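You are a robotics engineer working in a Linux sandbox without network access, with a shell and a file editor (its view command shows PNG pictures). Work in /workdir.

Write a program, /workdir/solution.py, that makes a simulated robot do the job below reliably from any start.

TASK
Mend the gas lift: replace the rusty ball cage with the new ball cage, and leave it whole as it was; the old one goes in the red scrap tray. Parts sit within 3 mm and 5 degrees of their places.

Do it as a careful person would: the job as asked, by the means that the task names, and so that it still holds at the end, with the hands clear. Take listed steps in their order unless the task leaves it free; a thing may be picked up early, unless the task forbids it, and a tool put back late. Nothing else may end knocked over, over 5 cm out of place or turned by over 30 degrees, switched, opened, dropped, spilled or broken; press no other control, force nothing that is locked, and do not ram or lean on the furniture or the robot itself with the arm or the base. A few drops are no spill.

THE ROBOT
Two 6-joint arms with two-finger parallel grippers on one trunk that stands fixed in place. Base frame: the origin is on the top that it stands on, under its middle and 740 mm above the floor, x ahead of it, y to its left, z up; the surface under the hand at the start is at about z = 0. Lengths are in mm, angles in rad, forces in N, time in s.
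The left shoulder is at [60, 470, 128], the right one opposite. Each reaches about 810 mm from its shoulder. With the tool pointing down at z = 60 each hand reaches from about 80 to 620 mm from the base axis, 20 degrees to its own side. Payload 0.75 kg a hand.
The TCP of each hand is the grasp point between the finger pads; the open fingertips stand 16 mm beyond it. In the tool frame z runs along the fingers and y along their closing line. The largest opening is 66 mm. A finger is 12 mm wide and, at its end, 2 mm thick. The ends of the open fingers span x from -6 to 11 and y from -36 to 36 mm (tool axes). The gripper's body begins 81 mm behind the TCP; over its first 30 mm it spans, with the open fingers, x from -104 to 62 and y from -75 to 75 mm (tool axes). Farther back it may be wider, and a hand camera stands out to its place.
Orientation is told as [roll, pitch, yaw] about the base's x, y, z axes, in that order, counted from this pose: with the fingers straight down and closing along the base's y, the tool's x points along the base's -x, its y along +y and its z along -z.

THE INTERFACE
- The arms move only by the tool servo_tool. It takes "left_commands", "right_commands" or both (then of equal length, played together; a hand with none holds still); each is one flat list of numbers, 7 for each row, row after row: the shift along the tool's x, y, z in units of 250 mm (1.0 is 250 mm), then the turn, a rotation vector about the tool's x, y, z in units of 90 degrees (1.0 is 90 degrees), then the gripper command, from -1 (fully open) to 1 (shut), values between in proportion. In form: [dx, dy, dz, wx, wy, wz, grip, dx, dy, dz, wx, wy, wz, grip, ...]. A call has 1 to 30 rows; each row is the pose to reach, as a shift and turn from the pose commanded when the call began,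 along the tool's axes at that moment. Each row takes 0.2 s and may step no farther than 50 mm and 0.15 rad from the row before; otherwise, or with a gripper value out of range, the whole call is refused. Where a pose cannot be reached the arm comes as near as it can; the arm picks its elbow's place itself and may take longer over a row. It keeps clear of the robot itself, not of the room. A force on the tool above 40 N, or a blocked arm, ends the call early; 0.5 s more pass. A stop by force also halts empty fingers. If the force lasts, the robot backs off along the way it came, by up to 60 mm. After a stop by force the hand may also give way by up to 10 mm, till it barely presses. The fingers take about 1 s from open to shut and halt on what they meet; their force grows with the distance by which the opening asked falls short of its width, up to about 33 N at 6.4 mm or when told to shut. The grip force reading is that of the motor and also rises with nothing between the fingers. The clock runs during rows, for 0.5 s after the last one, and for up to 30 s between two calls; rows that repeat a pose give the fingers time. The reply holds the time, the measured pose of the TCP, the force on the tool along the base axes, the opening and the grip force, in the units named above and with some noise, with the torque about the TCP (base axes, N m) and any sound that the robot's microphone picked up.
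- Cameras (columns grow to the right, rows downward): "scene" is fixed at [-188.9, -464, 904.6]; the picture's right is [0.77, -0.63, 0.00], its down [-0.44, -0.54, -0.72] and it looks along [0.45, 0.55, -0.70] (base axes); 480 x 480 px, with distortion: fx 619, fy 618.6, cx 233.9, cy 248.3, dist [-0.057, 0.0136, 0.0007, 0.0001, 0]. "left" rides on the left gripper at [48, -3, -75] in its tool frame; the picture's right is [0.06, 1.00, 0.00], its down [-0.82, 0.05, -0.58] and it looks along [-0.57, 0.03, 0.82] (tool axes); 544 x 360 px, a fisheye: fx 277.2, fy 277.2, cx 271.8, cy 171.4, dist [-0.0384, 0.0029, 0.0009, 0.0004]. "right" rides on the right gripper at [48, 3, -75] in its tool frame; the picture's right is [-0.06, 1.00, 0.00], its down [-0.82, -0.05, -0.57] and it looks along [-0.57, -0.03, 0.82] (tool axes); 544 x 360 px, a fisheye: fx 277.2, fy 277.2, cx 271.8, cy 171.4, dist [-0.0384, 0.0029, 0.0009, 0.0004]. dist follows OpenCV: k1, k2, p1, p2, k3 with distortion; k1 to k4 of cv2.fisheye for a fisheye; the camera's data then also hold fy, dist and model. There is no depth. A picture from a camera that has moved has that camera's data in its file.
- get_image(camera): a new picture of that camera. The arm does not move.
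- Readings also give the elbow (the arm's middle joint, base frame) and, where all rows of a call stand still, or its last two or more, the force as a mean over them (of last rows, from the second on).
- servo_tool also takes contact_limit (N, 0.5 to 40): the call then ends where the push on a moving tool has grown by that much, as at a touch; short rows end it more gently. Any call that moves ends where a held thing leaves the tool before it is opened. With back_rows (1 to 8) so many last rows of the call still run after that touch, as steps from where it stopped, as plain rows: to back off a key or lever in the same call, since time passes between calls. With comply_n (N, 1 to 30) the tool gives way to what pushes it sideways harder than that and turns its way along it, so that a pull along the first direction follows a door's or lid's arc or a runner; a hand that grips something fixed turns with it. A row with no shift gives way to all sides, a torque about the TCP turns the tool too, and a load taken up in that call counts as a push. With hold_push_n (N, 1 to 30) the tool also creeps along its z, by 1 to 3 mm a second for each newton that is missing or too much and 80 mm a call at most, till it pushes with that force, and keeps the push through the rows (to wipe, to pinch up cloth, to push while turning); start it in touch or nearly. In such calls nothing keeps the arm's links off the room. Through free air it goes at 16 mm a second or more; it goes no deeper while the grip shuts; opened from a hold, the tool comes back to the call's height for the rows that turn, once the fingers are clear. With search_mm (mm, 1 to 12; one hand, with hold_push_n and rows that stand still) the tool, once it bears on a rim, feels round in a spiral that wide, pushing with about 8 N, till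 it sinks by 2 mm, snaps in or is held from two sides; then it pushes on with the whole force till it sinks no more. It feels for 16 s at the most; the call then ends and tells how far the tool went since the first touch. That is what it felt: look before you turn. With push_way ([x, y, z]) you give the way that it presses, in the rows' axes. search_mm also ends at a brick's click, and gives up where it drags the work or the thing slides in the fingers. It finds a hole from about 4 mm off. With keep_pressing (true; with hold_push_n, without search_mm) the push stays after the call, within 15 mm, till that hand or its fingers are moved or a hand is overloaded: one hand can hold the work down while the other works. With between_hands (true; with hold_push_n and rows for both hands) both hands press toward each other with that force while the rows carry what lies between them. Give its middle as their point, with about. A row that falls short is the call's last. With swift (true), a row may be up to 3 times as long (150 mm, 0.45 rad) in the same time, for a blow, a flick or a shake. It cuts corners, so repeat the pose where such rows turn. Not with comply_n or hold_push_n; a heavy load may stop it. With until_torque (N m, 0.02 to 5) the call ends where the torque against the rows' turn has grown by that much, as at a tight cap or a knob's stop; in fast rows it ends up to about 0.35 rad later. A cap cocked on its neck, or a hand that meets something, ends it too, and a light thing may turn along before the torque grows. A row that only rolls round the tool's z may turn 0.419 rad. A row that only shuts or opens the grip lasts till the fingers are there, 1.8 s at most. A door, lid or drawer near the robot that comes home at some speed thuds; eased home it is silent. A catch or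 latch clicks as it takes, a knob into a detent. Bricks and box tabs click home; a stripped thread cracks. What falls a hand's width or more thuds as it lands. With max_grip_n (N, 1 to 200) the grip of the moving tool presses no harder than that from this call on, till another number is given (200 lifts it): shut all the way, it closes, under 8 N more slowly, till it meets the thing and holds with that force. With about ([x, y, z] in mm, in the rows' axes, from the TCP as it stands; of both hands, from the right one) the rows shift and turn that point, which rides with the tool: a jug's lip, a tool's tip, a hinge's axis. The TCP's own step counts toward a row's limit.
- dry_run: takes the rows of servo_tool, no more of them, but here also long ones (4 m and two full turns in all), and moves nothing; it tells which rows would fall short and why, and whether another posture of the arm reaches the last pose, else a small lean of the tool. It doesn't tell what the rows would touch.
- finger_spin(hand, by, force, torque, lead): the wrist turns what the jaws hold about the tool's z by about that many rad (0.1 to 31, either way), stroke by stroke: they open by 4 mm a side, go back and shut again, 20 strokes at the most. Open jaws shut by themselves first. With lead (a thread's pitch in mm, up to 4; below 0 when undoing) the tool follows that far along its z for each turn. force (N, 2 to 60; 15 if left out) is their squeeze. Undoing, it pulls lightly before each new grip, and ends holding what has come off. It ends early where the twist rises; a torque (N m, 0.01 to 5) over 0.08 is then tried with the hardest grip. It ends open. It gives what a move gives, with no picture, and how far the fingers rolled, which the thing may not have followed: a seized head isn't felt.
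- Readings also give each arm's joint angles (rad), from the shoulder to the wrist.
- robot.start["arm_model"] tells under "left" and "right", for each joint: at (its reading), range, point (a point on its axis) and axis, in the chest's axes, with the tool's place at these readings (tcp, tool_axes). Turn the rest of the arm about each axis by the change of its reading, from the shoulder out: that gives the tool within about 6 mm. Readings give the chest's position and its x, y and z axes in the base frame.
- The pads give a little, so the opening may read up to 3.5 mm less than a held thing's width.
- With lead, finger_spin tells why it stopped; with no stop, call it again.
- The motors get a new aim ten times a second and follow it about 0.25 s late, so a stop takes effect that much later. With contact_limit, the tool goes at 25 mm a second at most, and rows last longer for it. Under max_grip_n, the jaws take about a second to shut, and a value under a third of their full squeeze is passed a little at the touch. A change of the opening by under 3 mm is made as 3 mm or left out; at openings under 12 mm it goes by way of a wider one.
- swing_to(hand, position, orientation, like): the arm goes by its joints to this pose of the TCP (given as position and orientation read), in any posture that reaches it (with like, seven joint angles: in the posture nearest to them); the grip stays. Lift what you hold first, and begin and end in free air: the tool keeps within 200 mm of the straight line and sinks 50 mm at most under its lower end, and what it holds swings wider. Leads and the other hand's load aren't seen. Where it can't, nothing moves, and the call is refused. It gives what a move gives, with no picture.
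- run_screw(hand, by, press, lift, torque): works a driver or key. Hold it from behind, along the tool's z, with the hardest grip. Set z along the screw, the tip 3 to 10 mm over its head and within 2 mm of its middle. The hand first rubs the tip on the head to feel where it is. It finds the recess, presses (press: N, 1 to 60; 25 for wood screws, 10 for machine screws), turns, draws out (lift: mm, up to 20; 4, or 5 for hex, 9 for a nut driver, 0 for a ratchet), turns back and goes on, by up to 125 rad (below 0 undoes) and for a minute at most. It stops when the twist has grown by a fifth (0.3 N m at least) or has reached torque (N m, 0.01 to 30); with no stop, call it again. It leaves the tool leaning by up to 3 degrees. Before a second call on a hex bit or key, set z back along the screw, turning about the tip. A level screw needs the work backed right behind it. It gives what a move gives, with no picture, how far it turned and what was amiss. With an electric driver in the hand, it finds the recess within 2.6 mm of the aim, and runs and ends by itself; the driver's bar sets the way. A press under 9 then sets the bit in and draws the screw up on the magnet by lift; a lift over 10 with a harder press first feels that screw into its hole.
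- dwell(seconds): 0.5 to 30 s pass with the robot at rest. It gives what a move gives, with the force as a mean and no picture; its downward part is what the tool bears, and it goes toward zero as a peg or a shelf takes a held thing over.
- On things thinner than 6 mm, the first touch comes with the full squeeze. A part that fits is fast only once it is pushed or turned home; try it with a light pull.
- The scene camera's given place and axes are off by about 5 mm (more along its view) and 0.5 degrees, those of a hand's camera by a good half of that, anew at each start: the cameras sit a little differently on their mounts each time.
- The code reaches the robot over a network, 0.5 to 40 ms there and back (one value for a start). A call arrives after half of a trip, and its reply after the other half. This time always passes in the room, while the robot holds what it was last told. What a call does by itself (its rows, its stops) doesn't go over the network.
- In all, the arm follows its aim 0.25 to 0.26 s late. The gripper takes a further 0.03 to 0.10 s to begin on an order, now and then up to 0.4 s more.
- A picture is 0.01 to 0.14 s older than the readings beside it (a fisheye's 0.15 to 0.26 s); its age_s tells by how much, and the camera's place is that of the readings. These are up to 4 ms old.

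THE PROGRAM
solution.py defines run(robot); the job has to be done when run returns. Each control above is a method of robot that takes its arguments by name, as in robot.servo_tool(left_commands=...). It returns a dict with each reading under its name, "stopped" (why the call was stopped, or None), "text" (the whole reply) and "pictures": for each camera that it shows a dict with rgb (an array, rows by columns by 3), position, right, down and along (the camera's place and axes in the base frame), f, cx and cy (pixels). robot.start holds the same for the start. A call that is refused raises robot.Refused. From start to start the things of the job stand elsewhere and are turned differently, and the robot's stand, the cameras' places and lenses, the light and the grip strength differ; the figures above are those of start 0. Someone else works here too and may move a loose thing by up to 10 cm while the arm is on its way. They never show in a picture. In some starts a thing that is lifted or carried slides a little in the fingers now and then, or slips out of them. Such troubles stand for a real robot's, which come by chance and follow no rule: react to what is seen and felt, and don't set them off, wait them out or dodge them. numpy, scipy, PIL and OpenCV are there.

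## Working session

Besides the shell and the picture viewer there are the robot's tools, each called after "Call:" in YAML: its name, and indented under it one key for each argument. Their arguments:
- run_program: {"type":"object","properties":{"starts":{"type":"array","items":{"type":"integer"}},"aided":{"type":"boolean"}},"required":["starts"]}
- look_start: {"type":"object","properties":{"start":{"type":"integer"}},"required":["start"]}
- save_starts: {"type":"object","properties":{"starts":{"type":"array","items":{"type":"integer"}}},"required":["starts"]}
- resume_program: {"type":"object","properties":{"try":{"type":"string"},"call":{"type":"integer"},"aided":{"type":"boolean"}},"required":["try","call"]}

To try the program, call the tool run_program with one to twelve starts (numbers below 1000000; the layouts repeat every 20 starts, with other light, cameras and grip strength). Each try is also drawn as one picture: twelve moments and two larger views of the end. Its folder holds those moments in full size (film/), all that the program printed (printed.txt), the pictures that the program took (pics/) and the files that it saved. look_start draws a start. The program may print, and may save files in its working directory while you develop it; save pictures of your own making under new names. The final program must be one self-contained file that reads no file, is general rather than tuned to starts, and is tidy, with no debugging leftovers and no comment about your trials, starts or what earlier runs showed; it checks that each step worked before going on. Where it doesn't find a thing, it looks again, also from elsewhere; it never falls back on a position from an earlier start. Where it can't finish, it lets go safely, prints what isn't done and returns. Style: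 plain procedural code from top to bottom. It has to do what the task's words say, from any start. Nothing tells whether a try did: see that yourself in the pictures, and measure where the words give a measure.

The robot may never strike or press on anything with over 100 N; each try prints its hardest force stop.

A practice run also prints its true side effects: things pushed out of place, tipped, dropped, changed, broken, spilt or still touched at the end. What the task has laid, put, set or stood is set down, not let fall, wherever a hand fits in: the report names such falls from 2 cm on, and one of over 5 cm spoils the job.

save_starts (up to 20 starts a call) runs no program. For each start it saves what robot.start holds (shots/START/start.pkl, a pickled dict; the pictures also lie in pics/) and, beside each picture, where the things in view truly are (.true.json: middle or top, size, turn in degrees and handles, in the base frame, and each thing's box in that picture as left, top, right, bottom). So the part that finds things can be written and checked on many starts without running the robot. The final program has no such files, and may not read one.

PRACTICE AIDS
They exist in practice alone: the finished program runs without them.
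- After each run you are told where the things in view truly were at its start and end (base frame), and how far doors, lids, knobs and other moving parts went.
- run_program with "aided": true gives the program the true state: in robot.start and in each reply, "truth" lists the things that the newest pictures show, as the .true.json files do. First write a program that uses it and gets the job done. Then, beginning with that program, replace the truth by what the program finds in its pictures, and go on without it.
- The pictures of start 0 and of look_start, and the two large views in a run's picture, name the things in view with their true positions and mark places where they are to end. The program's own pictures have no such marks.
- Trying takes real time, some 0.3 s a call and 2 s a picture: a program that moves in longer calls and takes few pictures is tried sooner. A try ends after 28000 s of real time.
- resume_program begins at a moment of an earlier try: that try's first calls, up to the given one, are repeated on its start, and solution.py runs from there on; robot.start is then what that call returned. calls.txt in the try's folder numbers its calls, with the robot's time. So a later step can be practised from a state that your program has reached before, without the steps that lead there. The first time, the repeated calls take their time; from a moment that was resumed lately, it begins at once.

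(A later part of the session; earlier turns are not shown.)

```bash
cd /workdir && sed -n 300,560p src/e_job.py
```

```text
    if best[2] < (.5 if part.ring else .8):
        for slid in np.arange(0, max(part.height - hold_height(part), 1), 6):
            fit = foot - slid * axis, axis
            for reach in (24, 8):
                fit = fit_part(pic, part, *fit[:2], (4, 4, .15), reach=reach)
            best = fit if fit[2] > best[2] + .08 else best
    if best[2] > .5:
        part.foot, part.axis = arm.R.T @ (best[0] - arm.p), arm.R.T @ best[1]


def sits_well(part):
    """Whether the held part has neither tilted nor slid much in the fingers."""
    tilt = np.degrees(np.arccos(min(tool_axes(0, part.dip) @ part.axis @ UP, 1)))
    return tilt < 10 and abs(hold_height(part) - part.hold) < 12


def release(arm):
    part, arm.held = arm.held, None
    ease(arm)
    open_for(arm, part)


def upright(arm, R):
    """Tool axes near the given ones in which the held part stands upright."""
    return turn(np.cross(R @ arm.held.axis, UP)) @ R


def take_off_on_edge(arm, site, part, foot, axis):
    """Takes a ring that stands on its edge beside the rod by its rim, with its lowest point as its foot."""
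    middle, azimuth = foot + part.height / 2 * axis, bearing(arm, foot)
    R = tool_axes(azimuth + (azimuth_of(axis) - azimuth + 90) % 180 - 90)
    slide(arm, TIP, at_height(middle, ROD_TOP + 14), R)
    grasp(arm, part, middle - (part.hold + 3) * UP, UP, R)
    part.foot = arm.R.T @ (at_height(middle, part.seat) - arm.p)
    rise(arm, ROD_TOP + 14 - part.seat)
    site.stack.remove(part)


def take_off(arm, site, part):
    """Takes the topmost part off the lift.

    The washer under the column may cling inside it, and drop out beside the rod or where the column is set down."""
    pic = hover(arm, site, part)
    foot, axis = spot_on_edge(pic, site, part) if part.name == 'fibre washer' else (None, None)
    if foot is not None:
        return take_off_on_edge(arm, site, part, foot, axis)
    height, excess = feel_top(arm, site, part)
    if excess < -2:
        site.stack.remove(part)
        part.place = site.parts['column'].place if part.place is None else part.place
        slide(arm, TIP, at_height(site.centre, ROD_TOP + 14))
        raise Missed('it is not on the lift')
    foot = at_height(site.centre, height - part.top + part.seat)
    R = tool_axes(bearing(arm, foot), part.dip)
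    if part.name == 'column':
        rise(arm, 30)
        slide(arm, part.point, at_height(foot, ROD_TOP + 20), R)
    flat = part.name == 'brass washer'
    grasp(arm, part, foot, UP, R, flat, 1.3 if part.height < 7 and not flat else np.inf)
    slide(arm, part.foot, at_height(place_of(arm, part.foot), ROD_TOP + 14), R)
    site.stack.remove(part)
    if not part.ring:
        measure_load(arm, look(arm))


def pick_up(arm, site, part):
    """Takes a part from the table or from its peg."""
    foot, axis, R = find_part(arm, site, part)
    if not axis[2]:
        return pick_up_fallen(arm, site, part, foot, axis)
    on_peg = foot[2] == PEG_SEAT
    if on_peg:
        slide(arm, TIP, foot + (part.height + 13) * UP, R)
        foot = at_height(foot, touch_top(arm, part, foot + part.height * UP)[0] - part.height)
    grasp(arm, part, foot, axis, R, part.ring and not on_peg)
    rise(arm, 35)


def pick_up_fallen(arm, site, part, foot, axis):
    """Takes the column by its middle from where it lies, so that it stands upright once the hand is nearly level."""
    half, part.place = part.height / 2, None
    middle = foot + half * axis
    for axis in (axis, -axis):
        swivel = np.clip((azimuth_of(axis) - bearing(arm, middle) + 180) % 360 - 180, -165, 165)
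        R = choose_axes(arm, site, middle, [105, 90, 120], 70, [swivel])
        travel(arm, site, part.point, middle + 120 * UP, tool_axes(bearing(arm, middle)))
        if R is not None and travel(arm, site, part.point, middle + 70 * UP, R):
            pic = look(arm)
            foot = fit_part(pic, part, middle - half * axis, axis, (8, 3, .005), reach=30)[0]
            if not has_pale_rim(pic, site, part, foot + part.height * axis, axis):
                break
    else:
        raise Trouble('the fallen column lies where the hand cannot take it')
    grasp(arm, part, foot, axis, R)
    rise(arm, 60)
    above = around_shoulder(arm, 400, 15, 250)
    must_travel(arm, site, part.point, above, tool_axes(bearing(arm, above)))
    measure_load(arm, look(arm))


def set_down(arm, site, spot, R, colour):
    """Lowers the held part onto a place and lets go, if the place is bare and has this colour. Tells whether it did."""
    part = arm.held
    if R is None or not travel(arm, site, part.foot, spot + 110 * UP, R):
        return False
    pic = look(arm)
    measure_load(arm, pic)
    mask_load(arm, pic)
    if part.dip == 90 and share_of(colour, pic, spot - 5 * level(bearing(arm, spot)), 22) < .9:
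        return False
    slide(arm, part.foot, spot + 14 * UP, upright(arm, R) if part.name == 'column' else R, 30)
    if not descend(arm, part.foot, spot - 16 * UP) or place_of(arm, part.foot)[2] > spot[2] + 12:
        rise(arm, 40)
        return False
    part.place = at_height(place_of(arm, part.foot), spot[2])
    release(arm)
    rise(arm, part.height - hold_height(part) + 25)
    return True


def park(arm, site):
    """Sets the held part down on a free place of the table; the tall column beyond the others, with more room."""
    part = arm.held
    distances, first, room = ((420, 480), 10, 85) if part.name == 'column' else ((250, 315, 190), 0, 36)
    dip = np.degrees(np.arctan2(-part.axis[2], -part.axis[0]))
    for distance in distances:
        for azimuth in [*range(first, 66, 2), *range(first - 2, -16, -2)]:
            spot, things = around_shoulder(arm, distance, azimuth, 0), obstacles(site)
            if (np.linalg.norm(things[:, :2] - spot[:2], axis=1) > things[:, 2] + part.radius + room).all():
                if set_down(arm, site, spot, choose_axes(arm, site, spot + hold_height(part) * UP, [dip]), site.table):
                    return
    raise Trouble(f'there is no free place for the {part.name}')


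def scrap(arm, site):
    """Sets the held part down in the scrap tray and looks whether it lies there."""
    part, spot, best = arm.held, None, .15
    for pic in lookouts(arm, site):
        seen, share = spot_tray(arm, pic)
        if share > best:
            spot, best = seen, share
        if share > .4:
            break
    R = None if spot is None else choose_axes(arm, site, spot, TRAY_DIPS)
    if R is not None and travel(arm, site, part.foot, spot + R @ [35, 0, -170], R):
        seen, share = spot_tray(arm, look(arm))
        if share > .25:
            spot, R = seen, choose_axes(arm, site, seen, TRAY_DIPS)
    if not set_down(arm, site, spot, R, TRAY_RED):
        raise Missed('the scrap tray is not found within reach')
    rise(arm, 40)
    if share_of(TRAY_RED, look(arm), part.place, 26) < .25:
        raise Missed('it lies beside the tray')


def pass_narrow(arm, site, R, top, bottom, height):
    """Feels the held part's way down the lift's axis, trying again a little aside where it meets an edge."""
    part = arm.held
    point = part.foot + height * part.axis
    for attempt in range(6):
        axis = site.centre + height * UP + level(137 * attempt) * np.sqrt(attempt) * (.9 if part.ring else 1.3)
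        if attempt or part.name == 'column':
            slide(arm, point, axis + top * UP, R)
        if not descend(arm, point, axis + bottom * UP, 7) or place_of(arm, part.foot)[2] < part.seat + 6.5:
            return True
    return False


def lower_onto_lift(arm, site, R):
    """Lowers the held part to its seat, presses a push fit home, and lets go. A part that jams is lifted again."""
    part = arm.held
    narrows = COLUMN_NARROWS if part.name == 'column' else [(ROD_TOP + 9, part.seat - 7, 0)]
    if not all(pass_narrow(arm, site, R, *narrow) for narrow in narrows):
        return slide(arm, part.foot, at_height(site.centre, ROD_TOP + 22), R)
    if part.name in PUSH_FITS and not arm.snapped:
        descend(arm, part.foot, at_height(site.centre, part.seat - 3), 22)
    release(arm)


def put_on(arm, site):
    """Puts the held part on the lift and feels whether it sits at its height."""
    part, azimuth = arm.held, bearing(arm, site.centre)
    R, above = tool_axes(azimuth, part.dip), at_height(site.centre, ROD_TOP + 22)
    column = part.name == 'column'
    if sits_well(part):
        must_travel(arm, site, part.foot, above - 110 * column * (level(azimuth) + level(azimuth + 90)), R)
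        measure_load(arm, look_at_lift(arm, site))
    if column and sits_well(part):
        slide(arm, part.foot, above + 30 * UP, upright(arm, R))
        measure_load(arm, look(arm))
    try:
        if sits_well(part):
            lower_onto_lift(arm, site, upright(arm, R) if column else R)
    except Slipped:
        open_for(arm, part)
    if arm.held:
        park(arm, site)
        raise Missed('it sits askew in the fingers or jams, and needs a new hold')
    loose = part.name in PUSH_FITS and not arm.snapped
    site.stack.append(part)
    slide(arm, TIP, at_height(place_of(arm, TIP), max(ROD_TOP, part.top) + 14))
    hover(arm, site, part)
    excess = feel_top(arm, site, part, 44 if loose else 6)[1]
    slide(arm, TIP, at_height(site.centre, max(ROD_TOP, part.top) + 14))
    part.place = None if excess > -2 else site.centre
    if abs(excess) > 1.5:
        raise Missed(f"the lift's top is {excess:.1f} mm off")


def carry(arm, site, part, deliver):
    """Takes a part from the lift or the table and delivers it, beginning anew where a step fails."""
    for _ in range(10):
        try:
            if arm.held is None:
                (take_off if part in site.stack else pick_up)(arm, site, part)
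            return deliver(arm, site)
        except Missed as missed:
            print(f'{part.name}: {missed}; trying again')
    raise Trouble(f'the {part.name} could not be moved')


def lower_here(arm, site):
    """Sets the held part down on whatever is below it."""
    part = arm.held
    descend(arm, part.foot, at_height(place_of(arm, part.foot), -16))
    release(arm)
    rise(arm, part.height + 25)


def withdraw(arm, site):
    """Sets down whatever is still held and takes the hand back to where it began."""
    for put_away in (park, lower_here):
        try:
            if arm.held:
                put_away(arm, site)
            return travel(arm, site, np.zeros(3), *arm.home)
        except (Trouble, Missed, arm.robot.Refused) as trouble:
            print('The hand could not be withdrawn:', trouble)


# ---------------------------------------------------------------- the job

def run(robot):
    arm = make_arm(robot, 'right')
    parts = {name: make_part(name) for name in PARTS}
    site = SimpleNamespace(parts=parts, stack=[parts[name] for name in ['rusty cage'] + COVERING[::-1]],
                           centre=None, offset=arm.offset, touch=None)
    steps = [(name, park) for name in COVERING] + [('rusty cage', scrap)]
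    steps += [(name, put_on) for name in ['new cage'] + COVERING[::-1]]
    try:
        find_lift(arm, site)
        while steps:
            name, deliver = steps[0]
            carry(arm, site, parts[name], deliver)
            del steps[0]
        print('Done: the new ball cage is in, the lift is whole, and the rusty cage lies in the scrap tray.')
    except (Trouble, Missed, robot.Refused) as trouble:
        print(f'Stopped: {trouble}.')
        print('Not done:', ', '.join(f"{deliver.__name__.replace('_', ' ')} the {name}" for name, deliver in steps))
    withdraw(arm, site)
```

```bash
cd /workdir && cat src/b_vision.py src/c_find.py
```

```text
# ---------------------------------------------------------------- shapes

def circle(centre, axis, radius, count=48):
    u = unit(np.cross(axis, [.3, 1., .1]))
    v, angle = np.cross(axis, u), np.arange(count)[:, None] * 2 * np.pi / count
    return centre + radius * (np.cos(angle) * u + np.sin(angle) * v), np.cos(angle) * v - np.sin(angle) * u


def segment(p, q, count=12):
    return p + (q - p) * ((np.arange(count) + .5) / count)[:, None], np.tile(unit(q - p), (count, 1))


def join(lines):
    return tuple(np.concatenate(x) for x in zip(*lines))


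def outline(eye, solids):
    """Points and tangents on the rims and flanks of round solids, each given by its foot, axis and profile."""
    lines = []
    for foot, axis, profile in solids:
        out = eye - foot - axis * ((eye - foot) @ axis)
        near = min(profile[0][0] / np.linalg.norm(out), .999)
        long = np.r_[False, np.diff(profile, axis=0)[:, 1] > 15, False]
        for k, (radius, z) in enumerate(profile):
            if not (long[k] and long[k + 1]):
                lines.append(circle(foot + z * axis, axis, radius))
            for side in (1, -1) * int(long[k]):
                way = near * unit(out) + side * np.sqrt(1 - near ** 2) * np.cross(axis, unit(out))
                lower_radius, lower = profile[k - 1]
                ends = foot + (lower + 2) * axis + lower_radius * way, foot + (z - 2) * axis + radius * way
                lines.append(segment(*ends, int(8 + (z - lower) / 6)))
    return join(lines)


def hidden(X, eye, solids):
    """Which points lie behind one of the solids."""
    behind = np.zeros(len(X), bool)
    for foot, axis, profile in solids:
        start_z, ray_z = (eye - foot) @ axis, (X - eye) @ axis + 1e-9
        start, ray = eye - foot - start_z * axis, X - eye - ray_z[:, None] * axis
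        a, b = (ray * ray).sum(1) + 1e-9, ray @ start
        for (lower_radius, lower), (radius, z) in zip(profile, profile[1:]):
            root = np.sqrt(np.maximum(b * b - a * (start @ start - (min(lower_radius, radius) - .15) ** 2), 0))
            ends = np.sort([(lower + .1 - start_z) / ray_z, (z - .1 - start_z) / ray_z], axis=0)
            behind |= np.maximum((-b - root) / a, ends[0]).clip(0) < np.minimum((root - b) / a, ends[1]).clip(None, 1)
    return behind


# ---------------------------------------------------------------- pictures

def make_picture(data):
    rgb = cv2.GaussianBlur(data['rgb'].astype(np.float32), (0, 0), .6)
    return SimpleNamespace(rgb=rgb, data=data, mask=np.zeros(rgb.shape[:2], np.uint8), eye=np.array(data['position']),
                           axes=np.column_stack([data['right'], data['down'], data['along']]))


def project(pic, X):
    """Pixels of points given in the camera's axes."""
    c, k, off_axis = pic.data, pic.data['dist'], np.hypot(X[..., 0], X[..., 1]) + 1e-9
    angle = np.arctan2(off_axis, X[..., 2])
    if c['model'] == 'fisheye':
        size = angle * np.polyval([k[3], k[2], k[1], k[0], 1], angle ** 2)
    else:
        slope = np.tan(np.minimum(angle, 1.))
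        size = slope * np.polyval([k[4], k[1], k[0], 1], slope ** 2)
    return X[..., :2] * (size / off_axis)[..., None] * [c['f'], c['fy']] + [c['cx'], c['cy']]


def pixels(pic, X):
    return project(pic, (X - pic.eye) @ pic.axes)


def sample(image, px):
    return cv2.remap(image, px.astype(np.float32), None, cv2.INTER_LINEAR, borderMode=cv2.BORDER_REPLICATE)


def colours_along(pic, line):
    return sample(pic.rgb, pixels(pic, line[0])[None])[0]


def in_view(pic, px):
    size = np.array(pic.mask.shape[::-1])
    cell = np.clip(px, 0, size - 1).astype(int)
    return ((px > 2) & (px < size - 3)).all(-1) & (pic.mask[cell[..., 1], cell[..., 0]] == 0)


def look(arm):
    """A picture of the hand's camera, with the fingers masked."""
    pic = make_picture(arm.robot.get_image(camera=arm.hand)['pictures'][arm.hand])
    for side in (-1, 1):
        corners = (FINGER_OUTLINE + [0, arm.width / 2, 0]) * [1, side, 1]
        rim = join([segment(p, q) for p, q in zip(corners, np.roll(corners, -1, 0))])[0]
        cv2.fillPoly(pic.mask, [np.round(project(pic, (rim - arm.eye) @ arm.lens)).astype(np.int32)], 1)
    pic.eye, pic.axes = arm.p + arm.R @ arm.eye, arm.R @ arm.lens
    return pic


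def mask_load(arm, pic):
    """Masks the held part too."""
    part = arm.held
    rim = outline(pic.eye, [(place_of(arm, part.foot), arm.R @ part.axis, np.array(part.profile) + [2, 0])])[0]
    cv2.fillConvexPoly(pic.mask, cv2.convexHull(np.round(pixels(pic, rim)).astype(np.int32)), 1)


def image_lines(pic, X, T):
    """Pixels and normals of edge points given in the camera's axes."""
    px = project(pic, X)
    along = project(pic, X + .05 * T) - px
    return px, along[:, ::-1] * [1, -1] / (np.linalg.norm(along, axis=1)[:, None] + 1e-12)


def nearest_edges(pic, px, normal, reach):
    """Distance along each normal to the likeliest edge, and that edge's contrast."""
    steps = np.arange(-reach - .5, reach + .6, .5)
    at, along = px[:, None] + normal[:, None] * steps[:, None], (normal[:, ::-1] * [1, -1])[:, None]
    profile = sum(sample(pic.rgb, at + k * along) for k in (-1, 0, 1)) / 3
    slope = np.linalg.norm(profile[:, 2:] - profile[:, :-2], axis=2)
    peak = (slope[:, 1:-1] >= slope[:, :-2]) & (slope[:, 1:-1] > slope[:, 2:])
    best = (peak * np.sqrt(slope[:, 1:-1]) * np.exp(-(steps[2:-2] / reach) ** 2)).argmax(1)
    before, top, after = (slope[np.arange(len(px)), best + k] for k in range(3))
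    shift = .25 * np.clip((before - after) / (before - 2 * top + after - 1e-6), -1, 1)
    return steps[best + 2] + shift, top * peak.any(1)


def fit_edges(pic, model, mean, spread, start=None, reaches=(6, 4, 3, 2, 2)):
    """Fits a model, which gives points, tangents and which of them show, to the picture's edges.

    The prior is mean + spread @ unit noise. Gives the values, the share of points on an edge, and the new spread."""
    u = np.zeros(len(mean)) if start is None else np.linalg.solve(spread, start - mean)
    for reach in reaches:
        x = mean + spread @ u
        X, T, shown = model(x, True)
        px, normal = image_lines(pic, X, T)
        shown = shown & in_view(pic, px)
        if shown.sum() < 12:
            return mean, 0., spread
        px, normal = px[shown], normal[shown]
        distance, contrast = nearest_edges(pic, px, normal, reach)
        J = np.column_stack([((project(pic, model(x + e, False)[0][shown]) - px) * normal).sum(1) * 100
                             for e in spread.T / 100])
        miss = distance
        for width in (1, .6, .35, .25):
            weight = np.clip((contrast - 2) / 8, 0, 1) / (1 + (miss / (width * reach)) ** 2) ** 2
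            information = J.T @ (J * weight[:, None]) + np.eye(len(u))
            change = np.linalg.solve(information, J.T @ (weight * distance) - u)
            miss = distance - J @ change
        u = u + change
    share = np.mean((np.abs(miss) < .8) & (contrast > 4))
    return mean + spread @ u, share, spread @ np.linalg.cholesky(np.linalg.inv(information))


def edge_field(rgb, valid):
    """Each pixel's edge direction as a doubled angle, about 1 long on clear edges."""
    rgb = cv2.GaussianBlur(rgb, (0, 0), .8)
    gx, gy = cv2.Sobel(rgb, -1, 1, 0) / 8, cv2.Sobel(rgb, -1, 0, 1) / 8
    field = np.dstack([(gx * gx - gy * gy).sum(2), 2 * (gx * gy).sum(2)])
    return field * (valid / (np.linalg.norm(field, axis=2) + 12))[..., None].astype(np.float32)


def best_shift(field, px, normal, reach):
    """The shift in the picture that lays these points best on its edges, and how well."""
    steps = np.arange(-reach, reach + 1, 1.5)
    shifts = np.stack(np.meshgrid(steps, steps), -1).reshape(-1, 2)
    found = cv2.remap(field, (px + shifts[:, None]).astype(np.float32), None, cv2.INTER_LINEAR)
    match = found[..., 0] * (normal[:, 0] ** 2 - normal[:, 1] ** 2) + found[..., 1] * 2 * normal[:, 0] * normal[:, 1]
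    score = (match * np.abs(match)).mean(1)
    return shifts[score.argmax()], score.max()


def top_view(pic, centre, reach, cell):
    """The level plane through the centre as seen from above: colours, what shows, and each cell's place."""
    steps = np.arange(-reach, reach + cell / 2, cell)
    X = centre + np.stack(np.broadcast_arrays(steps, steps[:, None], 0), -1)
    px = pixels(pic, X)
    return sample(pic.rgb, px), in_view(pic, px), X


def tint(rgb):
    """Colour without brightness."""
    return (rgb + 3.) / (np.sum(rgb + 3., axis=-1, keepdims=True))


# ---------------------------------------------------------------- finding things

def calibrate_camera(arm, pic):
    """Finds the camera's true mount from the edges of the open fingers."""
    pic.mask[:] = 0
    edges = FINGER_EDGES + [0, arm.width / 2, 0]
    X, T = join([segment(*edge * [1, side, 1], 20) for edge in edges for side in (-1, 1)])

    def model(x, _):
        axes = turn(x[3:]) @ arm.lens
        return (X - x[:3]) @ axes, T @ axes, np.ones(len(X), bool)
    x, share, _ = fit_edges(pic, model, np.r_[arm.eye, 0, 0, 0], np.diag([3, 3, 3, .005, .005, .005]),
                            reaches=(16, 12, 8, 4, 2, 2))
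    if share > .7:
        arm.eye, arm.lens = x[:3], turn(x[3:]) @ arm.lens
    return share > .7


def search(pic, part, around, reach):
    """The likeliest places of a part's foot on the level of a given place, best first."""
    cell, score = max(part.radius / 14, np.linalg.norm(around + part.height * UP - pic.eye) / 330), 0.
    for radius, height in part.profile[-2 if part.hole == 0 else -1:] + [(part.hole, part.height)] * (part.hole > 0):
        rgb, valid, X = top_view(pic, around + height * UP, reach + 2 * part.radius, cell)
        steps = np.arange(-int(radius / cell) - 3, int(radius / cell) + 4)
        distance, angle = np.hypot(steps, steps[:, None]) * cell, 2 * np.arctan2(steps[:, None], steps)
        ring = np.exp(-((distance - radius) / cell) ** 2)
        field = edge_field(rgb, valid)
        score = score + sum(cv2.filter2D(field[..., k], -1, ring * wave(angle) / ring.sum())
                            for k, wave in enumerate((np.cos, np.sin))) * (1 if radius > part.hole else .4)
    steps = np.arange(-int(part.radius / cell), int(part.radius / cell) + 1) * cell
    face = np.abs(np.hypot(steps, steps[:, None]) - .68 * part.radius) < .15 * part.radius
    colour = tint(cv2.filter2D(rgb, -1, face / face.sum()))
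    score = score * np.exp(-(np.linalg.norm(colour - part.tint, axis=2) / .16) ** 2)
    peaks = np.argwhere((score == cv2.dilate(score, np.ones((15, 15)))) & (score > .12))
    return [at_height(X[i, j], around[2]) for i, j in sorted(peaks, key=lambda ij: -score[ij[0], ij[1]])[:4]]


def fit_part(pic, part, foot, axis, spread, blockers=(), reach=0):
    """A part's foot and axis from its edges, and the share of them that fit. The spread is (mm, mm high, rad)."""
    across = circle(np.zeros(3), axis, 1, 4)[0][:2]

    def pose(x):
        tilted = unit(axis + x[3:] @ across)
        return x[:3] - part.hold * tilted, tilted

    def model(x, check):
        foot, axis = pose(x)
        solid, top = [(foot, axis, part.profile)], foot + part.height * axis
        holes = [circle(end, axis, part.hole, 24) for end in (top, foot + part.profile[0][1] * axis) if part.hole]
        X, T = join([outline(pic.eye, solid)] + holes)
        shown = check and ~hidden(X, pic.eye, solid)
        if check and part.hole:
            ray = pic.eye - X[-24:]
            crossing = X[-24:] + ray * ((top - X[-24:]) @ axis / (ray @ axis))[:, None]
            shown[-24:] = np.linalg.norm(crossing - top, axis=1) < part.hole
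        return (X - pic.eye) @ pic.axes, T @ pic.axes, check and shown & ~hidden(X, pic.eye, blockers)
    mean, spread = np.r_[foot + part.hold * axis, 0, 0], np.diag(np.array(spread)[[0, 0, 1, 2, 2]])
    start = align(pic, model, mean, spread, mean, reach) if reach else mean
    x, share, _ = fit_edges(pic, model, mean, spread, start, (4, 3, 2, 2))
    return *pose(x), share


def align(pic, model, mean, spread, x, reach, groups=(slice(None),)):
    """A rough fit: each group of a model's points is shifted as a whole to where it matches best."""
    field = edge_field(pic.rgb, pic.mask == 0)
    X, T, shown = model(x, True)
    px, normal = image_lines(pic, X, T)
    shown, shift, used = shown & in_view(pic, px), np.zeros_like(px), np.zeros(len(px), bool)
    for group in groups:
        points = np.arange(len(px))[group][shown[group]]
        if len(points) > 15:
            shift[points], used[points] = best_shift(field, px[points], normal[points], reach)[0], True
    J = np.column_stack([(project(pic, model(x + e, False)[0][used]) - px[used]).ravel() * 100 for e in spread.T / 100])
    pull = J.T @ shift[used].ravel() / 50 - np.linalg.solve(spread, x - mean)
    return x + spread @ np.linalg.solve(J.T @ J / 50 + np.eye(len(x)), pull)


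def plate_edges(centre, yaw):
    corners = centre + PLATE @ turn(yaw * UP).T
    return join([segment(.92 * p + .08 * q, .08 * p + .92 * q, 20) for p, q in zip(corners, np.roll(corners, -1, 0))])


def lift_solids(site, centre):
    """The solids of the lift as it stands now, leaving out those that the column covers."""
    covered = site.parts['column'] in site.stack
    return [(centre, UP, profile) for profile in ([ROD] if covered else CORE)] + [
        (centre + part.seat * UP, UP, part.profile) for part in site.stack if not covered or part.top > 230]


def is_upright(arm):
    return arm.R[2, 2] < -.97


def pin_height(arm, site, mean, variance):
    """Narrows the joints' offsets to those with which the fingertips were at the cap's top when they touched it."""
    p, R, J, _ = forward(arm, site.touch + mean[:6])
    slope = np.r_[J[2] + np.cross(J[3:].T, R @ TIP)[:, 2], 0, 0, 0]
    gain = variance @ slope / (slope @ variance @ slope + .1 ** 2)
    return mean + gain * (site.parts['cap'].top - (p + R @ TIP)[2]), variance - np.outer(gain, slope @ variance)


def fit_lift(arm, pic, site, reaches):
    """Fits the joints' offsets and the lift's place and yaw to the lift's edges."""
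    def model(x, check):
        p, R = forward(arm, arm.q + x[:6])[:2]
        eye, axes, centre = p + R @ arm.eye, R @ arm.lens, np.r_[x[6:8], 0]
        solids = lift_solids(site, centre)
        X, T = join([plate_edges(centre, x[8]), outline(eye, solids)])
        load = [(p + R @ arm.held.foot, R @ arm.held.axis, arm.held.profile)] if arm.held else []
        return (X - eye) @ axes, T @ axes, check and ~hidden(X, eye, solids + [(centre, UP, CLAMP)] + load)
    mean = np.r_[site.offset, site.centre[:2], site.yaw]
    variance = site.spread @ site.spread.T + np.diag(np.r_[DRIFT, 0, 0, 0] ** 2)
    if site.touch is not None and is_upright(arm):
        mean, variance = pin_height(arm, site, mean, variance)
    x, spread = mean, np.linalg.cholesky(variance)
    for reach in reaches:
        x = align(pic, model, mean, spread, x, reach, (slice(80), slice(80, None)))
    return fit_edges(pic, model, mean, spread, x)


def adopt(arm, pic, site, x, spread):
    """Takes over a fit of the lift. The offsets change with the posture, so only those of the upright hand are kept."""
    set_offset(arm, x[:6])
    site.centre = np.r_[x[6:8], 0]
    if is_upright(arm):
        site.offset, site.yaw, site.spread = x[:6], x[8], spread
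    pic.eye, pic.axes = arm.p + arm.R @ arm.eye, arm.R @ arm.lens


def plate_yaw(pic, centre):
    field, scores = edge_field(pic.rgb, pic.mask == 0), {}
    for yaw in np.radians(np.arange(-42, 43, 6)):
        X, T = plate_edges(centre, yaw)
        scores[yaw] = best_shift(field, *image_lines(pic, (X - pic.eye) @ pic.axes, T @ pic.axes), 30)[1]
    return max(scores, key=scores.get)


def fit_leaflet(pic, site):
    """The leaflet's near corner and its axes: out of its face, and along its lower edge."""
    def model(x, check):
        corner = at_height(x, 0)
        X, T = join([segment(corner, corner + turn(x[2] * UP) @ edge, 60) for edge in LEAFLET_EDGES])
        return (X - pic.eye) @ pic.axes, T @ pic.axes, check and ~hidden(X, pic.eye, lift_solids(site, site.centre))
    mean, spread = site.centre + LEAFLET_CORNER, np.diag([30, 30, .1])
    guesses = [mean + yaw * UP for yaw in np.linspace(-.24, .24, 7)]
    starts = [align(pic, model, guess, spread * [1, 1, .01], guess, 48) for guess in guesses]
    x = max([(mean, .5)] + [fit_edges(pic, model, mean, spread, start) for start in starts], key=lambda fit: fit[1])[0]
    along, upward = LEAFLET_EDGES @ turn(x[2] * UP).T
    return at_height(x, 0), np.column_stack([unit(np.cross(upward, along)), unit(along)])
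```

```bash
cd /workdir && cat dev/plate_test.py; cat dev/o2.py; cat dev/geo3.py; cat lg.sh; cat dev/sm.sh; ls runs | tail -30
```

```text
exec(open('/workdir/dev/o2.py').read())
import copy
arm0,site0,pic0,_=load('051_start165',27)
LEAF=pickle.load(open('/workdir/dev/leaf.pkl','rb'))
LIFTS={9:(217,-87),5:(252,-122),2:(287,-87),0:(287,-157),6:(358,-157)}
def travel(arm,site,point,target,R):
    path=route(arm,site,target-R@point,R)
    if path: arm.q=path[-1]; set_offset(arm,arm.offset)
    return bool(path)
for n in eval(sys.argv[1]):
  for r in (40,50,62,80):
    out=[]
    for az in range(0,360,45):
        arm=copy.copy(arm0); site=copy.deepcopy(site0); arm.held=None; arm.width=37; set_offset(arm,np.zeros(6))
        lift=site.centre=at_height(LIFTS[n],0)
        lc,ly=LEAF[n]; site.leaflet=(lift+np.r_[lc[:2],0],np.column_stack([turn(ly*UP)@[-.89,0,.46],turn(ly*UP)@[0,1,0]]))
        arm.q=reaching(arm,around_shoulder(arm,435,58,280),tool_axes(58)); set_offset(arm,arm.offset)
        part=site.parts['rusty cage']; foot=part.place=lift+r*level(az)+(8 if r<65 else 0)*UP
        R=approach(arm,site,part,foot,90)
        if R is None: out.append('   none  '); continue
        part.place=None; arm.held=part; part.foot=TIP.copy(); part.axis=R.T@UP; arm.width=22
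        sp=around_shoulder(arm,315,20,110); Rp=choose_axes(arm,site,at_height(sp,2),[np.degrees(np.arctan2(-part.axis[2], -part.axis[0]))]); ok=Rp is not None and route(arm,site,sp-Rp@TIP,Rp)
        a=azimuth_of(R[:,1])-90; dip=np.degrees(np.arctan2(-R[2,2],R[:,2]@level(a)))
        out.append('%4.0f/%3.0f%s'%((a-bearing(arm,foot)+180)%360-180,dip,' ' if ok else '!'))
    print(n,r,' '.join(out),flush=True)
import sys,pickle,numpy as np,cv2
src=''.join(open(f'/workdir/src/{n}.py').read() for n in ('a_base','b_vision','c_find','d_move','e_job'))
exec(src)
np.set_printoptions(precision=2,suppress=True,linewidth=200)
class Fake:
    def __init__(s,data): s.data=data
    def get_image(s,camera): return {'pictures':{camera:s.data}}
def load(run,n):
    data,(a,site),truth=pickle.load(open(f'/workdir/runs/{run}/p{n:03d}.pkl','rb'))
    arm=SimpleNamespace(**a); arm.robot=Fake(data)
    for name,part in site.parts.items(): vars(part).update({k:v for k,v in vars(make_part(name)).items() if k!='place'})
    if site.centre is not None: vars(site).setdefault('leaflet', (site.centre + [171, 7, 0], np.array([[-.89, 0], [0, 1], [.46, 0]])))
    return arm,site,look(arm),truth
def draw(pic,X,im=None,col=(0,0,255),sc=2):
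    if im is None: im=cv2.resize(pic.data['rgb'][...,::-1].copy(),None,fx=sc,fy=sc,interpolation=cv2.INTER_CUBIC)
    for u,v in pixels(pic,X):
        u,v=int(round((u+.5)*sc-.5)),int(round((v+.5)*sc-.5))
        if 0<=u<im.shape[1] and 0<=v<im.shape[0]: cv2.circle(im,(u,v),1,col,-1)
    return im
exec(open('/workdir/dev/o2.py').read())
import json,glob,copy
np.set_printoptions(precision=0,suppress=True,linewidth=200)
arm0,site0,pic0,_=load('043_start128',23)
held0=arm0.held; mask0=pic0.mask
LEAF=pickle.load(open('/workdir/dev/leaf.pkl','rb'))
def things(n):
    out={}
    for f in glob.glob(f'/workdir/shots/{n}/pics/*.true.json'):
        t=json.load(open(f))
        for x in (t if isinstance(t,list) else t['things']): out[x['name']]=x
    return out
def go(arm,site,point,target,R):
    if R is None: return None
    path=route(arm,site,target-R@point,R)
    if not path: return None
    gap=min(clearance(arm,site,q,False) for q in path)
    arm.q=path[-1]; set_offset(arm,arm.offset); return round(gap)
def jump(arm,point,target,R):
    path=straight(arm,arm.q,target-R@point,R)
    if path is None: return 'UNREACH'
    arm.q=path[-1]; set_offset(arm,arm.offset); return ''
def hold(arm,part,R,foot):
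    part.foot,part.axis=R.T@(foot-(foot+part.hold*UP-R@part.point)),R.T@UP; arm.held=part; part.place=None
def desc(arm,R,p): 
    if R is None: return 'NOAXES'
    v=(round((np.degrees(np.arctan2(R[1,1],R[0,1]))-90-bearing(arm,p)+180)%360-180),round(np.degrees(np.arcsin(-R[2,2]))))
    return '' if v in((0,90),(0,60)) else str(v).replace(' ','')
for n in map(int,sys.argv[1:]):
    T=things(n); arm=copy.copy(arm0); arm.held=None; set_offset(arm,np.zeros(6))
    parts={k:make_part(k) for k in PARTS}
    lift=at_height(T['column end cap']['centre'],0); tray=T.get('red scrap tray'); 
    site=SimpleNamespace(parts=parts,stack=[parts[k] for k in ['rusty cage']+COVERING[::-1]],centre=lift,offset=np.zeros(6),touch=None,table=None)
    lc,ly=LEAF[n%20]; site.leaflet=(lift+np.r_[lc[:2],0],np.column_stack([turn(ly*UP)@[-.89,0,.46],turn(ly*UP)@[0,1,0]]))
    Rl=tool_axes(bearing(arm,lift)); arm.q=reaching(arm,at_height(lift,280),Rl); set_offset(arm,arm.offset)
    out=[]
    def set_down(arm,site,spot,R,colour):
        part=arm.held; g=go(arm,site,part.foot,spot+110*UP,R)
        if g is None: return False
        out.append(f'{part.name[:4]}@{np.linalg.norm((spot-arm.points[0])[:2]):.0f}/{bearing(arm,spot):.0f}{desc(arm,R,spot)}g{g}'+jump(arm,part.foot,spot,R)); part.place=spot; arm.held=None; jump(arm,TIP,place_of(arm,TIP)+(part.height-part.hold+25)*UP,R); return True
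    def off(name):
        part=parts[name]; 
        if go(arm,site,TIP,at_height(lift,270),Rl) is None: out.append('NOHOVER')
        R=tool_axes(bearing(arm,lift),part.dip); hold(arm,part,R,lift+part.seat*UP); site.stack.remove(part); out.append(jump(arm,part.foot,at_height(lift,264),R))
    def pick(name):
        part=parts[name]; foot=part.place; R=choose_axes(arm,site,foot+part.hold*UP,part.dip+np.array([0,15,-15,-30]),70); g=go(arm,site,part.point,foot+(part.height+30)*UP,R)
        out.append(f'pick {name[:4]}{desc(arm,R,foot)}g{g}')
        if g is not None: hold(arm,part,R,foot)
    def on(name):
        part=parts[name]; az=bearing(arm,lift); R=tool_axes(az,part.dip); above=at_height(lift,271.5)
        if arm.held is None: return
        out.append(f"on g{go(arm,site,part.foot,above-110*(name=='column')*(level(az)+level(az+90)),R)}"+jump(arm,part.foot,above,R)); arm.held=None; site.stack.append(part); jump(arm,TIP,at_height(lift,270),R)
    try:
        for name in COVERING:
            if name=='fibre washer':
                parts[name].place=parts['column'].place; site.stack.remove(parts[name]); go(arm,site,TIP,at_height(lift,270),Rl); pick('column'); park(arm,site); pick(name)
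            else: off(name)
            park(arm,site)
        off('rusty cage')
        if tray:
            c=np.array(tray['top']); vis=[]
            G=np.array([[x,y,10] for x in np.linspace(-60,60,9) for y in np.linspace(-40,40,7)])@turn(np.radians(tray['yaw'])*UP).T+c
            for d,az,dip in LOOKOUTS:
                a=copy.copy(arm); pl=around_shoulder(a,d,az,280)
                if go(a,site,TIP,pl,tool_axes(az,dip)) is None: vis.append('x'); continue
                pic0.eye,pic0.axes=a.p+a.R@a.eye,a.R@a.lens
                ok=in_view(pic0,pixels(pic0,G))&~hidden(G,pic0.eye,lift_solids(site,lift)+[(lift,UP,CLAMP),(place_of(a,a.held.foot),a.R@a.held.axis,a.held.profile)])
                vis.append(int(ok.mean()*9.9))
            out.append('vis '+''.join(map(str,vis)))
            if not set_down(arm,site,c,choose_axes(arm,site,c,TRAY_DIPS),None): out.append('NOTRAY')
        arm.held=None
        parts['new cage'].place=lift+[-120,169,19]
        for name in ['new cage']+COVERING[::-1]: pick(name); on(name)
    except Exception as t: out.append('TROUBLE '+str(t))
    print(n,lift[:2],'tray',None if not tray else np.array(tray['top'][:2])-lift[:2],' '.join(x for x in out if x),flush=True)
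#!/bin/bash
# lg.sh run from to : log between calls, compact
awk -v a=${2:-0} -v b=${3:-99999} '{c=substr($0,2,4)+0; if(c>=a&&c<=b) print}' /workdir/runs/$1/log.txt | sed 's/  */ /g; s/\[ /[/g; s/ sag .*//' | cut -c1-160
#!/bin/bash
# sm.sh run : one-line-per-step summary of each start's log
for d in /workdir/runs/$1_start*; do echo "## $(basename $d)"; grep -E "=====|FELT|GRASPED|PRINT|STOPPED|TEXT|TOPPLE" $d/log.txt | sed -E 's/^\[ *([0-9]+) +[0-9.]+\] /\1 /; s/ real [0-9]+//; s/ at [0-9.]+ tip.*//; s/GRASPED [a-z ]+ w ([0-9.]+) tip-foot \[ *([-0-9.]+) +([-0-9.]+) +([-0-9.]+)\]/G \1@\4/; s/FELT [a-z ]+ /F /; s/TEXT //; s/PRINT //; s/heard: //; s/; trying again//' | awk '/=====/{printf "\n%s", $0; next} {$1=""; printf " |%s", $0} END{print ""}' | sed 's/===== //' | cut -c1-${2:-260}; done
048_start149
048_start151
048_start156
048_start158
049_start135
049_start137
049_start142
049_start143
049_start144
049_start145
049_start146
049_start147
049_start149
049_start151
049_start156
049_start158
050_start135
051_start160
051_start161
051_start162
051_start163
051_start164
051_start165
051_start166
051_start167
051_start168
051_start169
051_start170
051_start171
052_start170
```

```bash
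cd /workdir && ls runs/051_start165 runs/051_start170; grep -v "nudge" runs/051_start165/log.txt | tail -90 | cut -c1-200
```

```text
runs/051_start165:
calls.txt
drive.txt
film
film.png
follow.txt
log.txt
p001.pkl
p002.pkl
p003.pkl
p004.pkl
p005.pkl
p006.pkl
p007.pkl
p008.pkl
p009.pkl
p010.pkl
p011.pkl
p012.pkl
p013.pkl
p014.pkl
p015.pkl
p016.pkl
p017.pkl
p018.pkl
p019.pkl
p020.pkl
p021.pkl
p022.pkl
p023.pkl
p024.pkl
p025.pkl
p026.pkl
p027.pkl
p028.pkl
p029.pkl
p030.pkl
p031.pkl
p032.pkl
p033.pkl
p034.pkl
p035.pkl
p036.pkl
p037.pkl
p038.pkl
p039.pkl
p040.pkl
p041.pkl
p042.pkl
p043.pkl
p044.pkl
p045.pkl
p046.pkl
p047.pkl
pics
printed.txt
s_108.pkl
s_149.pkl
s_165.pkl
s_302.pkl
s_332.pkl
s_4.pkl
s_40.pkl
s_76.pkl
solution.py

runs/051_start170:
calls.txt
drive.txt
film
film.png
follow.txt
log.txt
p001.pkl
p002.pkl
p003.pkl
p004.pkl
p005.pkl
p006.pkl
p007.pkl
p008.pkl
p009.pkl
p010.pkl
p011.pkl
p012.pkl
p013.pkl
p014.pkl
p015.pkl
p016.pkl
p017.pkl
p018.pkl
p019.pkl
p020.pkl
p021.pkl
p022.pkl
p023.pkl
p024.pkl
p025.pkl
p026.pkl
p027.pkl
p028.pkl
p029.pkl
p030.pkl
p031.pkl
p032.pkl
p033.pkl
p034.pkl
p035.pkl
p036.pkl
pics
printed.txt
s_110.pkl
s_155.pkl
s_172.pkl
s_219.pkl
s_42.pkl
s_6.pkl
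s_77.pkl
solution.py
[ 377  416.8] grip 37 -> 37.0 tip [ 172.5 -151.1  280.8] F [-0.8  2.8  3.9]
[ 378  422.1] travel True [118.6  75.9  35.3] miss [-0.6 -0.6  2.4] [ 0.2 -0.2  0.2] sag [-1.1 17.3  0.0  3.2  0.1 -2.2]
[ 379  422.1] look p033 tip [118.0  75.3  37.7] w 37.0 
[ 379  422.1] identify rusty cage None None
[ 380  426.5] travel True [143.3 -78.7 280.0] miss [-1.5  1.6 -2.9] [-0.2 -0.0  0.2] sag [-1.9 15.4 -1.3  3.4  0.7 -3.0]
[ 381  426.5] look p034 tip [141.8 -77.2 277.1] w 37.0 
[ 381  426.5] fit_part rusty cage 0.51 [145.6 110.8  -0.1] d [ 0.3  1.2 -0.1] tilt [0.0 0.1]
[ 381  426.5] fit_part rusty cage 0.44 [149.2 165.3  -0.0] d [ 0.3  1.4 -0.0] tilt [-0.0  0.1]
[ 381  426.5] fit_part rusty cage 0.61 [140.5   0.3  -0.0] d [-0.1 -0.6 -0.0] tilt [-0.0 -0.1]
[ 381  426.5] fit_part rusty cage 0.41 [160.7  -4.9   0.0] d [-2.3  1.2  0.0] tilt [ 0.0 -0.0]
[ 381  426.5] identify rusty cage [140.5   0.3   0.0] [0.0 0.0 1.0]
[ 382  428.6] grip 37 -> 37.0 tip [141.6 -77.2 276.9] F [1.0 2.2 1.5]
[ 383  431.7] travel True [140.5   0.3  35.3] miss [-0.4  0.9  1.1] [0.1 0.1 0.1] sag [-2.0 15.1 -0.5  3.1 -0.8 -2.5]
[ 384  431.7] look p035 tip [140.0   1.2  36.4] w 37.0 
[ 384  431.7] identify rusty cage None None
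[ 385  436.1] travel True [ 235.0 -190.1  280.0] miss [ 1.8  0.6 -1.8] [0.1 0.1 0.1] sag [ 0.1 13.5 -0.8  2.7 -0.0 -1.5]
[ 386  436.1] look p036 tip [ 236.8 -189.5  278.2] w 37.0 
[ 386  436.1] fit_part rusty cage 0.70 [ 301.4 -121.9    0.1] d [0.5 0.8 0.1] tilt [ 0.1 -0.0]
[ 386  436.1] fit_part rusty cage 0.60 [147.4  15.3  -0.0] d [ 0.7  1.7 -0.0] tilt [-0.0  0.1]
[ 386  436.1] fit_part rusty cage 0.47 [313.6  79.9   0.1] d [2.0 1.0 0.1] tilt [ 0.0 -0.0]
[ 386  436.1] identify rusty cage [ 301.4 -121.9    0.0] [0.0 0.0 1.0]
[ 387  437.8] grip 37 -> 37.0 tip [ 236.7 -189.7  277.9] F [1.5 3.3 3.0]
[ 388  440.3] travel True [ 345.9 -305.0  280.0] miss [-0.3 -1.3 -2.8] [ 0.2  0.9 -0.2] sag [ 4.2 13.0 -1.7  1.0 -0.3 -0.8]
[ 389  440.3] look p037 tip [ 345.6 -306.3  277.2] w 37.0 
[ 389  440.3] fit_part rusty cage 0.76 [ 306.8 -116.0    0.2] d [0.4 0.5 0.2] tilt [-0.0 -0.1]
[ 389  440.3] fit_part rusty cage 0.44 [154.6  14.8  -0.1] d [-0.9 -0.7 -0.1] tilt [-0.0  0.0]
[ 389  440.3] fit_part rusty cage 0.51 [174.7   4.7   0.0] d [-4.4 -0.2  0.0] tilt [-0.0  0.1]
[ 389  440.3] fit_part rusty cage 0.49 [129.7  39.6   0.0] d [1.3 0.6 0.0] tilt [0.1 0.1]
[ 389  440.3] identify rusty cage [ 306.8 -116.0    0.0] [0.0 0.0 1.0]
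[ 390  442.4] grip 37 -> 37.0 tip [ 345.9 -306.2  277.4] F [-1.0 -1.2 -3.1]
[ 391  448.8] travel True [ 306.8 -116.0   35.3] miss [-1.7  2.5  0.1] [0.2 0.2 0.3] sag [ 3.5 11.8  0.1 -1.2 -0.9 -0.4]
[ 392  448.8] look p038 tip [ 305.2 -113.5   35.4] w 37.0 
[ 392  448.8] fit_part rusty cage 0.57 [ 293.8 -120.9    1.5] d [0.5 1.1 1.5] tilt [-0.0 -0.1]
[ 392  448.8] identify rusty cage [ 293.8 -120.9    0.0] [0.0 0.0 1.0]
[ 393  450.2] grip 37 -> 37.0 tip [ 304.9 -114.0   35.0] F [3.0 5.7 2.0]
[ 394  457.7] travel True [ 117.4 -145.0  280.0] miss [-1.9  1.4 -2.1] [-0.2 -0.5  0.2] sag [-0.6 10.4 -0.2  1.6 -0.3 -2.6]
[ 395  457.7] look p039 tip [ 115.5 -143.6  277.9] w 37.0 
[ 395  457.7] fit_part rusty cage 0.88 [ 220.1 -290.3    0.2] d [ 1.7 -1.2  0.2] tilt [-0.1  0.1]
[ 395  457.7] fit_part rusty cage 0.53 [156.9 165.7   0.2] d [-0.2  4.4  0.2] tilt [0.0 0.0]
[ 395  457.7] fit_part rusty cage 0.53 [153.9 112.3  -0.0] d [ 1.4  2.0 -0.0] tilt [0.1 0.1]
[ 395  457.7] fit_part rusty cage 0.48 [149.5   8.2   0.1] d [3.7 0.1 0.1] tilt [0.0 0.0]
[ 395  457.7] identify rusty cage [153.9 112.3   0.0] [0.0 0.0 1.0]
[ 396  459.7] grip 37 -> 37.0 tip [ 114.7 -143.6  277.7] F [-0.1  4.2  2.4]
[ 397  465.0] travel True [153.9 112.3  35.3] miss [-0.2  0.9  6.2] [ 0.4 -0.3  0.1] sag [-0.9 13.9  0.2  2.3 -1.9 -2.9]
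[ 398  465.0] look p040 tip [153.7 113.2  41.5] w 37.0 
[ 398  465.0] identify rusty cage None None
[ 399  470.7] travel True [ 252.9 -240.2  280.0] miss [ 0.9 -0.9 -1.4] [0.1 0.5 0.1] sag [ 2.3 13.3 -1.3  1.4 -1.6  1.0]
[ 400  470.7] look p041 tip [ 253.8 -241.1  278.6] w 37.0 
[ 400  470.7] fit_part rusty cage 1.00 [ 227.9 -287.4    0.3] d [ 1.4 -0.7  0.3] tilt [0.0 0.0]
[ 400  470.7] fit_part rusty cage 0.87 [ 306.1 -125.5    0.1] d [ 0.1 -0.2  0.1] tilt [ 0.0 -0.0]
[ 400  470.7] fit_part rusty cage 0.56 [ 268.3 -340.7    0.2] d [-0.3  0.5  0.2] tilt [-0.0  0.0]
[ 400  470.7] fit_part rusty cage 0.64 [ 291.0 -400.2   -0.2] d [ 0.9 -0.0 -0.2] tilt [ 0.0 -0.0]
[ 400  470.7] identify rusty cage [ 306.1 -125.5    0.0] [0.0 0.0 1.0]
[ 401  473.6] grip 37 -> 37.0 tip [ 253.6 -241.5  278.1] F [1.5 2.7 2.8]
[ 402  479.2] travel True [ 306.1 -125.5   35.3] miss [-1.3  0.9 -0.4] [ 0.3  0.3 -0.1] sag [ 2.3 13.6 -2.8 -1.9 -0.1  1.3]
[ 403  479.2] look p042 tip [ 304.8 -124.7   34.9] w 37.0 
[ 403  479.2] fit_part rusty cage 0.48 [ 294.1 -122.1    1.1] d [-0.2 -0.5  1.1] tilt [-0.1 -0.0]
[ 403  479.2] identify rusty cage None None
[ 404  484.5] travel True [ 295.7 -360.1  280.0] miss [ 2.3 -1.6 -2.8] [ 0.3  0.4 -0.4] sag [ 7.8 11.3 -3.4 -4.3  0.8  3.9]
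[ 405  484.5] look p043 tip [ 298.1 -361.7  277.2] w 37.0 
[ 405  484.5] fit_part rusty cage 0.95 [ 235.5 -289.4   -0.1] d [ 1.3 -0.8 -0.1] tilt [-0.0  0.1]
[ 405  484.5] fit_part rusty cage 0.47 [ 276.4 -345.0    0.2] d [ 0.3 -1.0  0.2] tilt [0.0 0.0]
[ 405  484.5] fit_part rusty cage 0.60 [ 298.4 -399.6   -0.3] d [ 2.0 -1.3 -0.3] tilt [-0.0  0.0]
[ 405  484.5] fit_part rusty cage 0.96 [ 190.3 -252.9    0.1] d [0.3 0.6 0.1] tilt [ 0.1 -0.2]
[ 405  484.5] identify rusty cage None None
[ 406  488.1] travel True [ 279.3 -450.8  280.0] miss [ 0.2 -1.1 -3.1] [0.8 1.0 0.3] sag [13.3  7.8 -5.6 -5.8  0.6 11.4]
[ 407  488.1] look p044 tip [ 279.5 -451.9  276.9] w 37.0 
[ 407  488.1] fit_part rusty cage 0.94 [ 238.7 -294.4   -0.1] d [ 0.5 -1.6 -0.1] tilt [-0.1  0.2]
[ 407  488.1] fit_part rusty cage 0.49 [ 278.8 -348.0    0.2] d [-0.0  0.2  0.2] tilt [-0.0 -0.0]
[ 407  488.1] fit_part rusty cage 0.66 [ 301.5 -400.0   -0.2] d [ 1.2  1.3 -0.2] tilt [ 0.0 -0.0]
[ 407  488.1] fit_part rusty cage 0.72 [ 193.4 -257.8   -0.1] d [ 0.4  0.0 -0.1] tilt [-0.0 -0.1]
[ 407  488.1] identify rusty cage [ 239.1 -297.8   11.6] [-0.3  1.0  0.0]
[ 408  490.5] grip 37 -> 37.0 tip [ 279.2 -452.2  276.5] F [2.8 0.4 3.6]
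[ 409  495.7] travel True [ 238.4 -295.2   35.3] miss [-1.5  3.2 -0.3] [0.1 0.1 0.2] sag [11.5  6.1 -4.3 -6.1  1.0 10.3]
[ 410  495.7] look p045 tip [ 236.8 -292.0   35.0] w 37.0 
[ 410  495.7] fit_part rusty cage 0.84 [ 227.6 -284.7    0.4] d [ 0.3 -0.0  0.4] tilt [-0.4 -0.1]
[ 410  495.7] fit_part rusty cage 0.76 [ 183.1 -249.8    3.1] d [ 0.5 -1.6  3.1] tilt [ 0.3 -0.8]
[ 410  495.7] identify rusty cage None None
[ 411  501.4] travel True [ 456.2 -414.3  280.0] miss [-1.3  0.2  1.2] [ 0.6  0.3 -0.3] sag [13.6  6.3 -3.0 -7.9 -2.0  9.8]
[ 412  501.4] look p046 tip [ 454.9 -414.2  281.2] w 37.0 
[ 412  501.4] identify rusty cage None None
[ 413  504.4] travel True [ 345.9 -305.0  280.0] miss [-0.5 -0.1  4.0] [ 0.9 -0.6  0.3] sag [ 16.9  10.7  -3.3 -10.1   0.9  11.9]
[ 414  504.4] look p047 tip [ 345.4 -305.1  284.0] w 37.0 
[ 414  504.4] fit_part rusty cage 0.43 [290.9  74.1  -0.3] d [-1.9 -4.5 -0.3] tilt [0.0 0.0]
[ 414  504.4] fit_part rusty cage 0.57 [224.0 111.9   0.2] d [1.2 3.3 0.2] tilt [-0.0 -0.0]
[ 414  504.4] fit_part rusty cage 0.50 [307.3 125.4   0.4] d [-2.2  5.2  0.4] tilt [-0.0  0.1]
[ 414  504.4] identify rusty cage None None
[ 414  504.4] PRINT Stopped: the rusty cage was not found within reach.
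[ 414  504.4] PRINT Not done: scrap the rusty cage, put on the new cage, put on the race, put on the fibre washer, put on the column, put on the brass washer, put on the clip, put on the cap
[ 415  507.6] travel True [ 300.3 -470.1  325.8] miss [ 1.3 -1.7 -4.4] [0.4 1.2 0.1] sag [ 21.9   5.6  -5.2 -12.7  -0.4  13.6]
```

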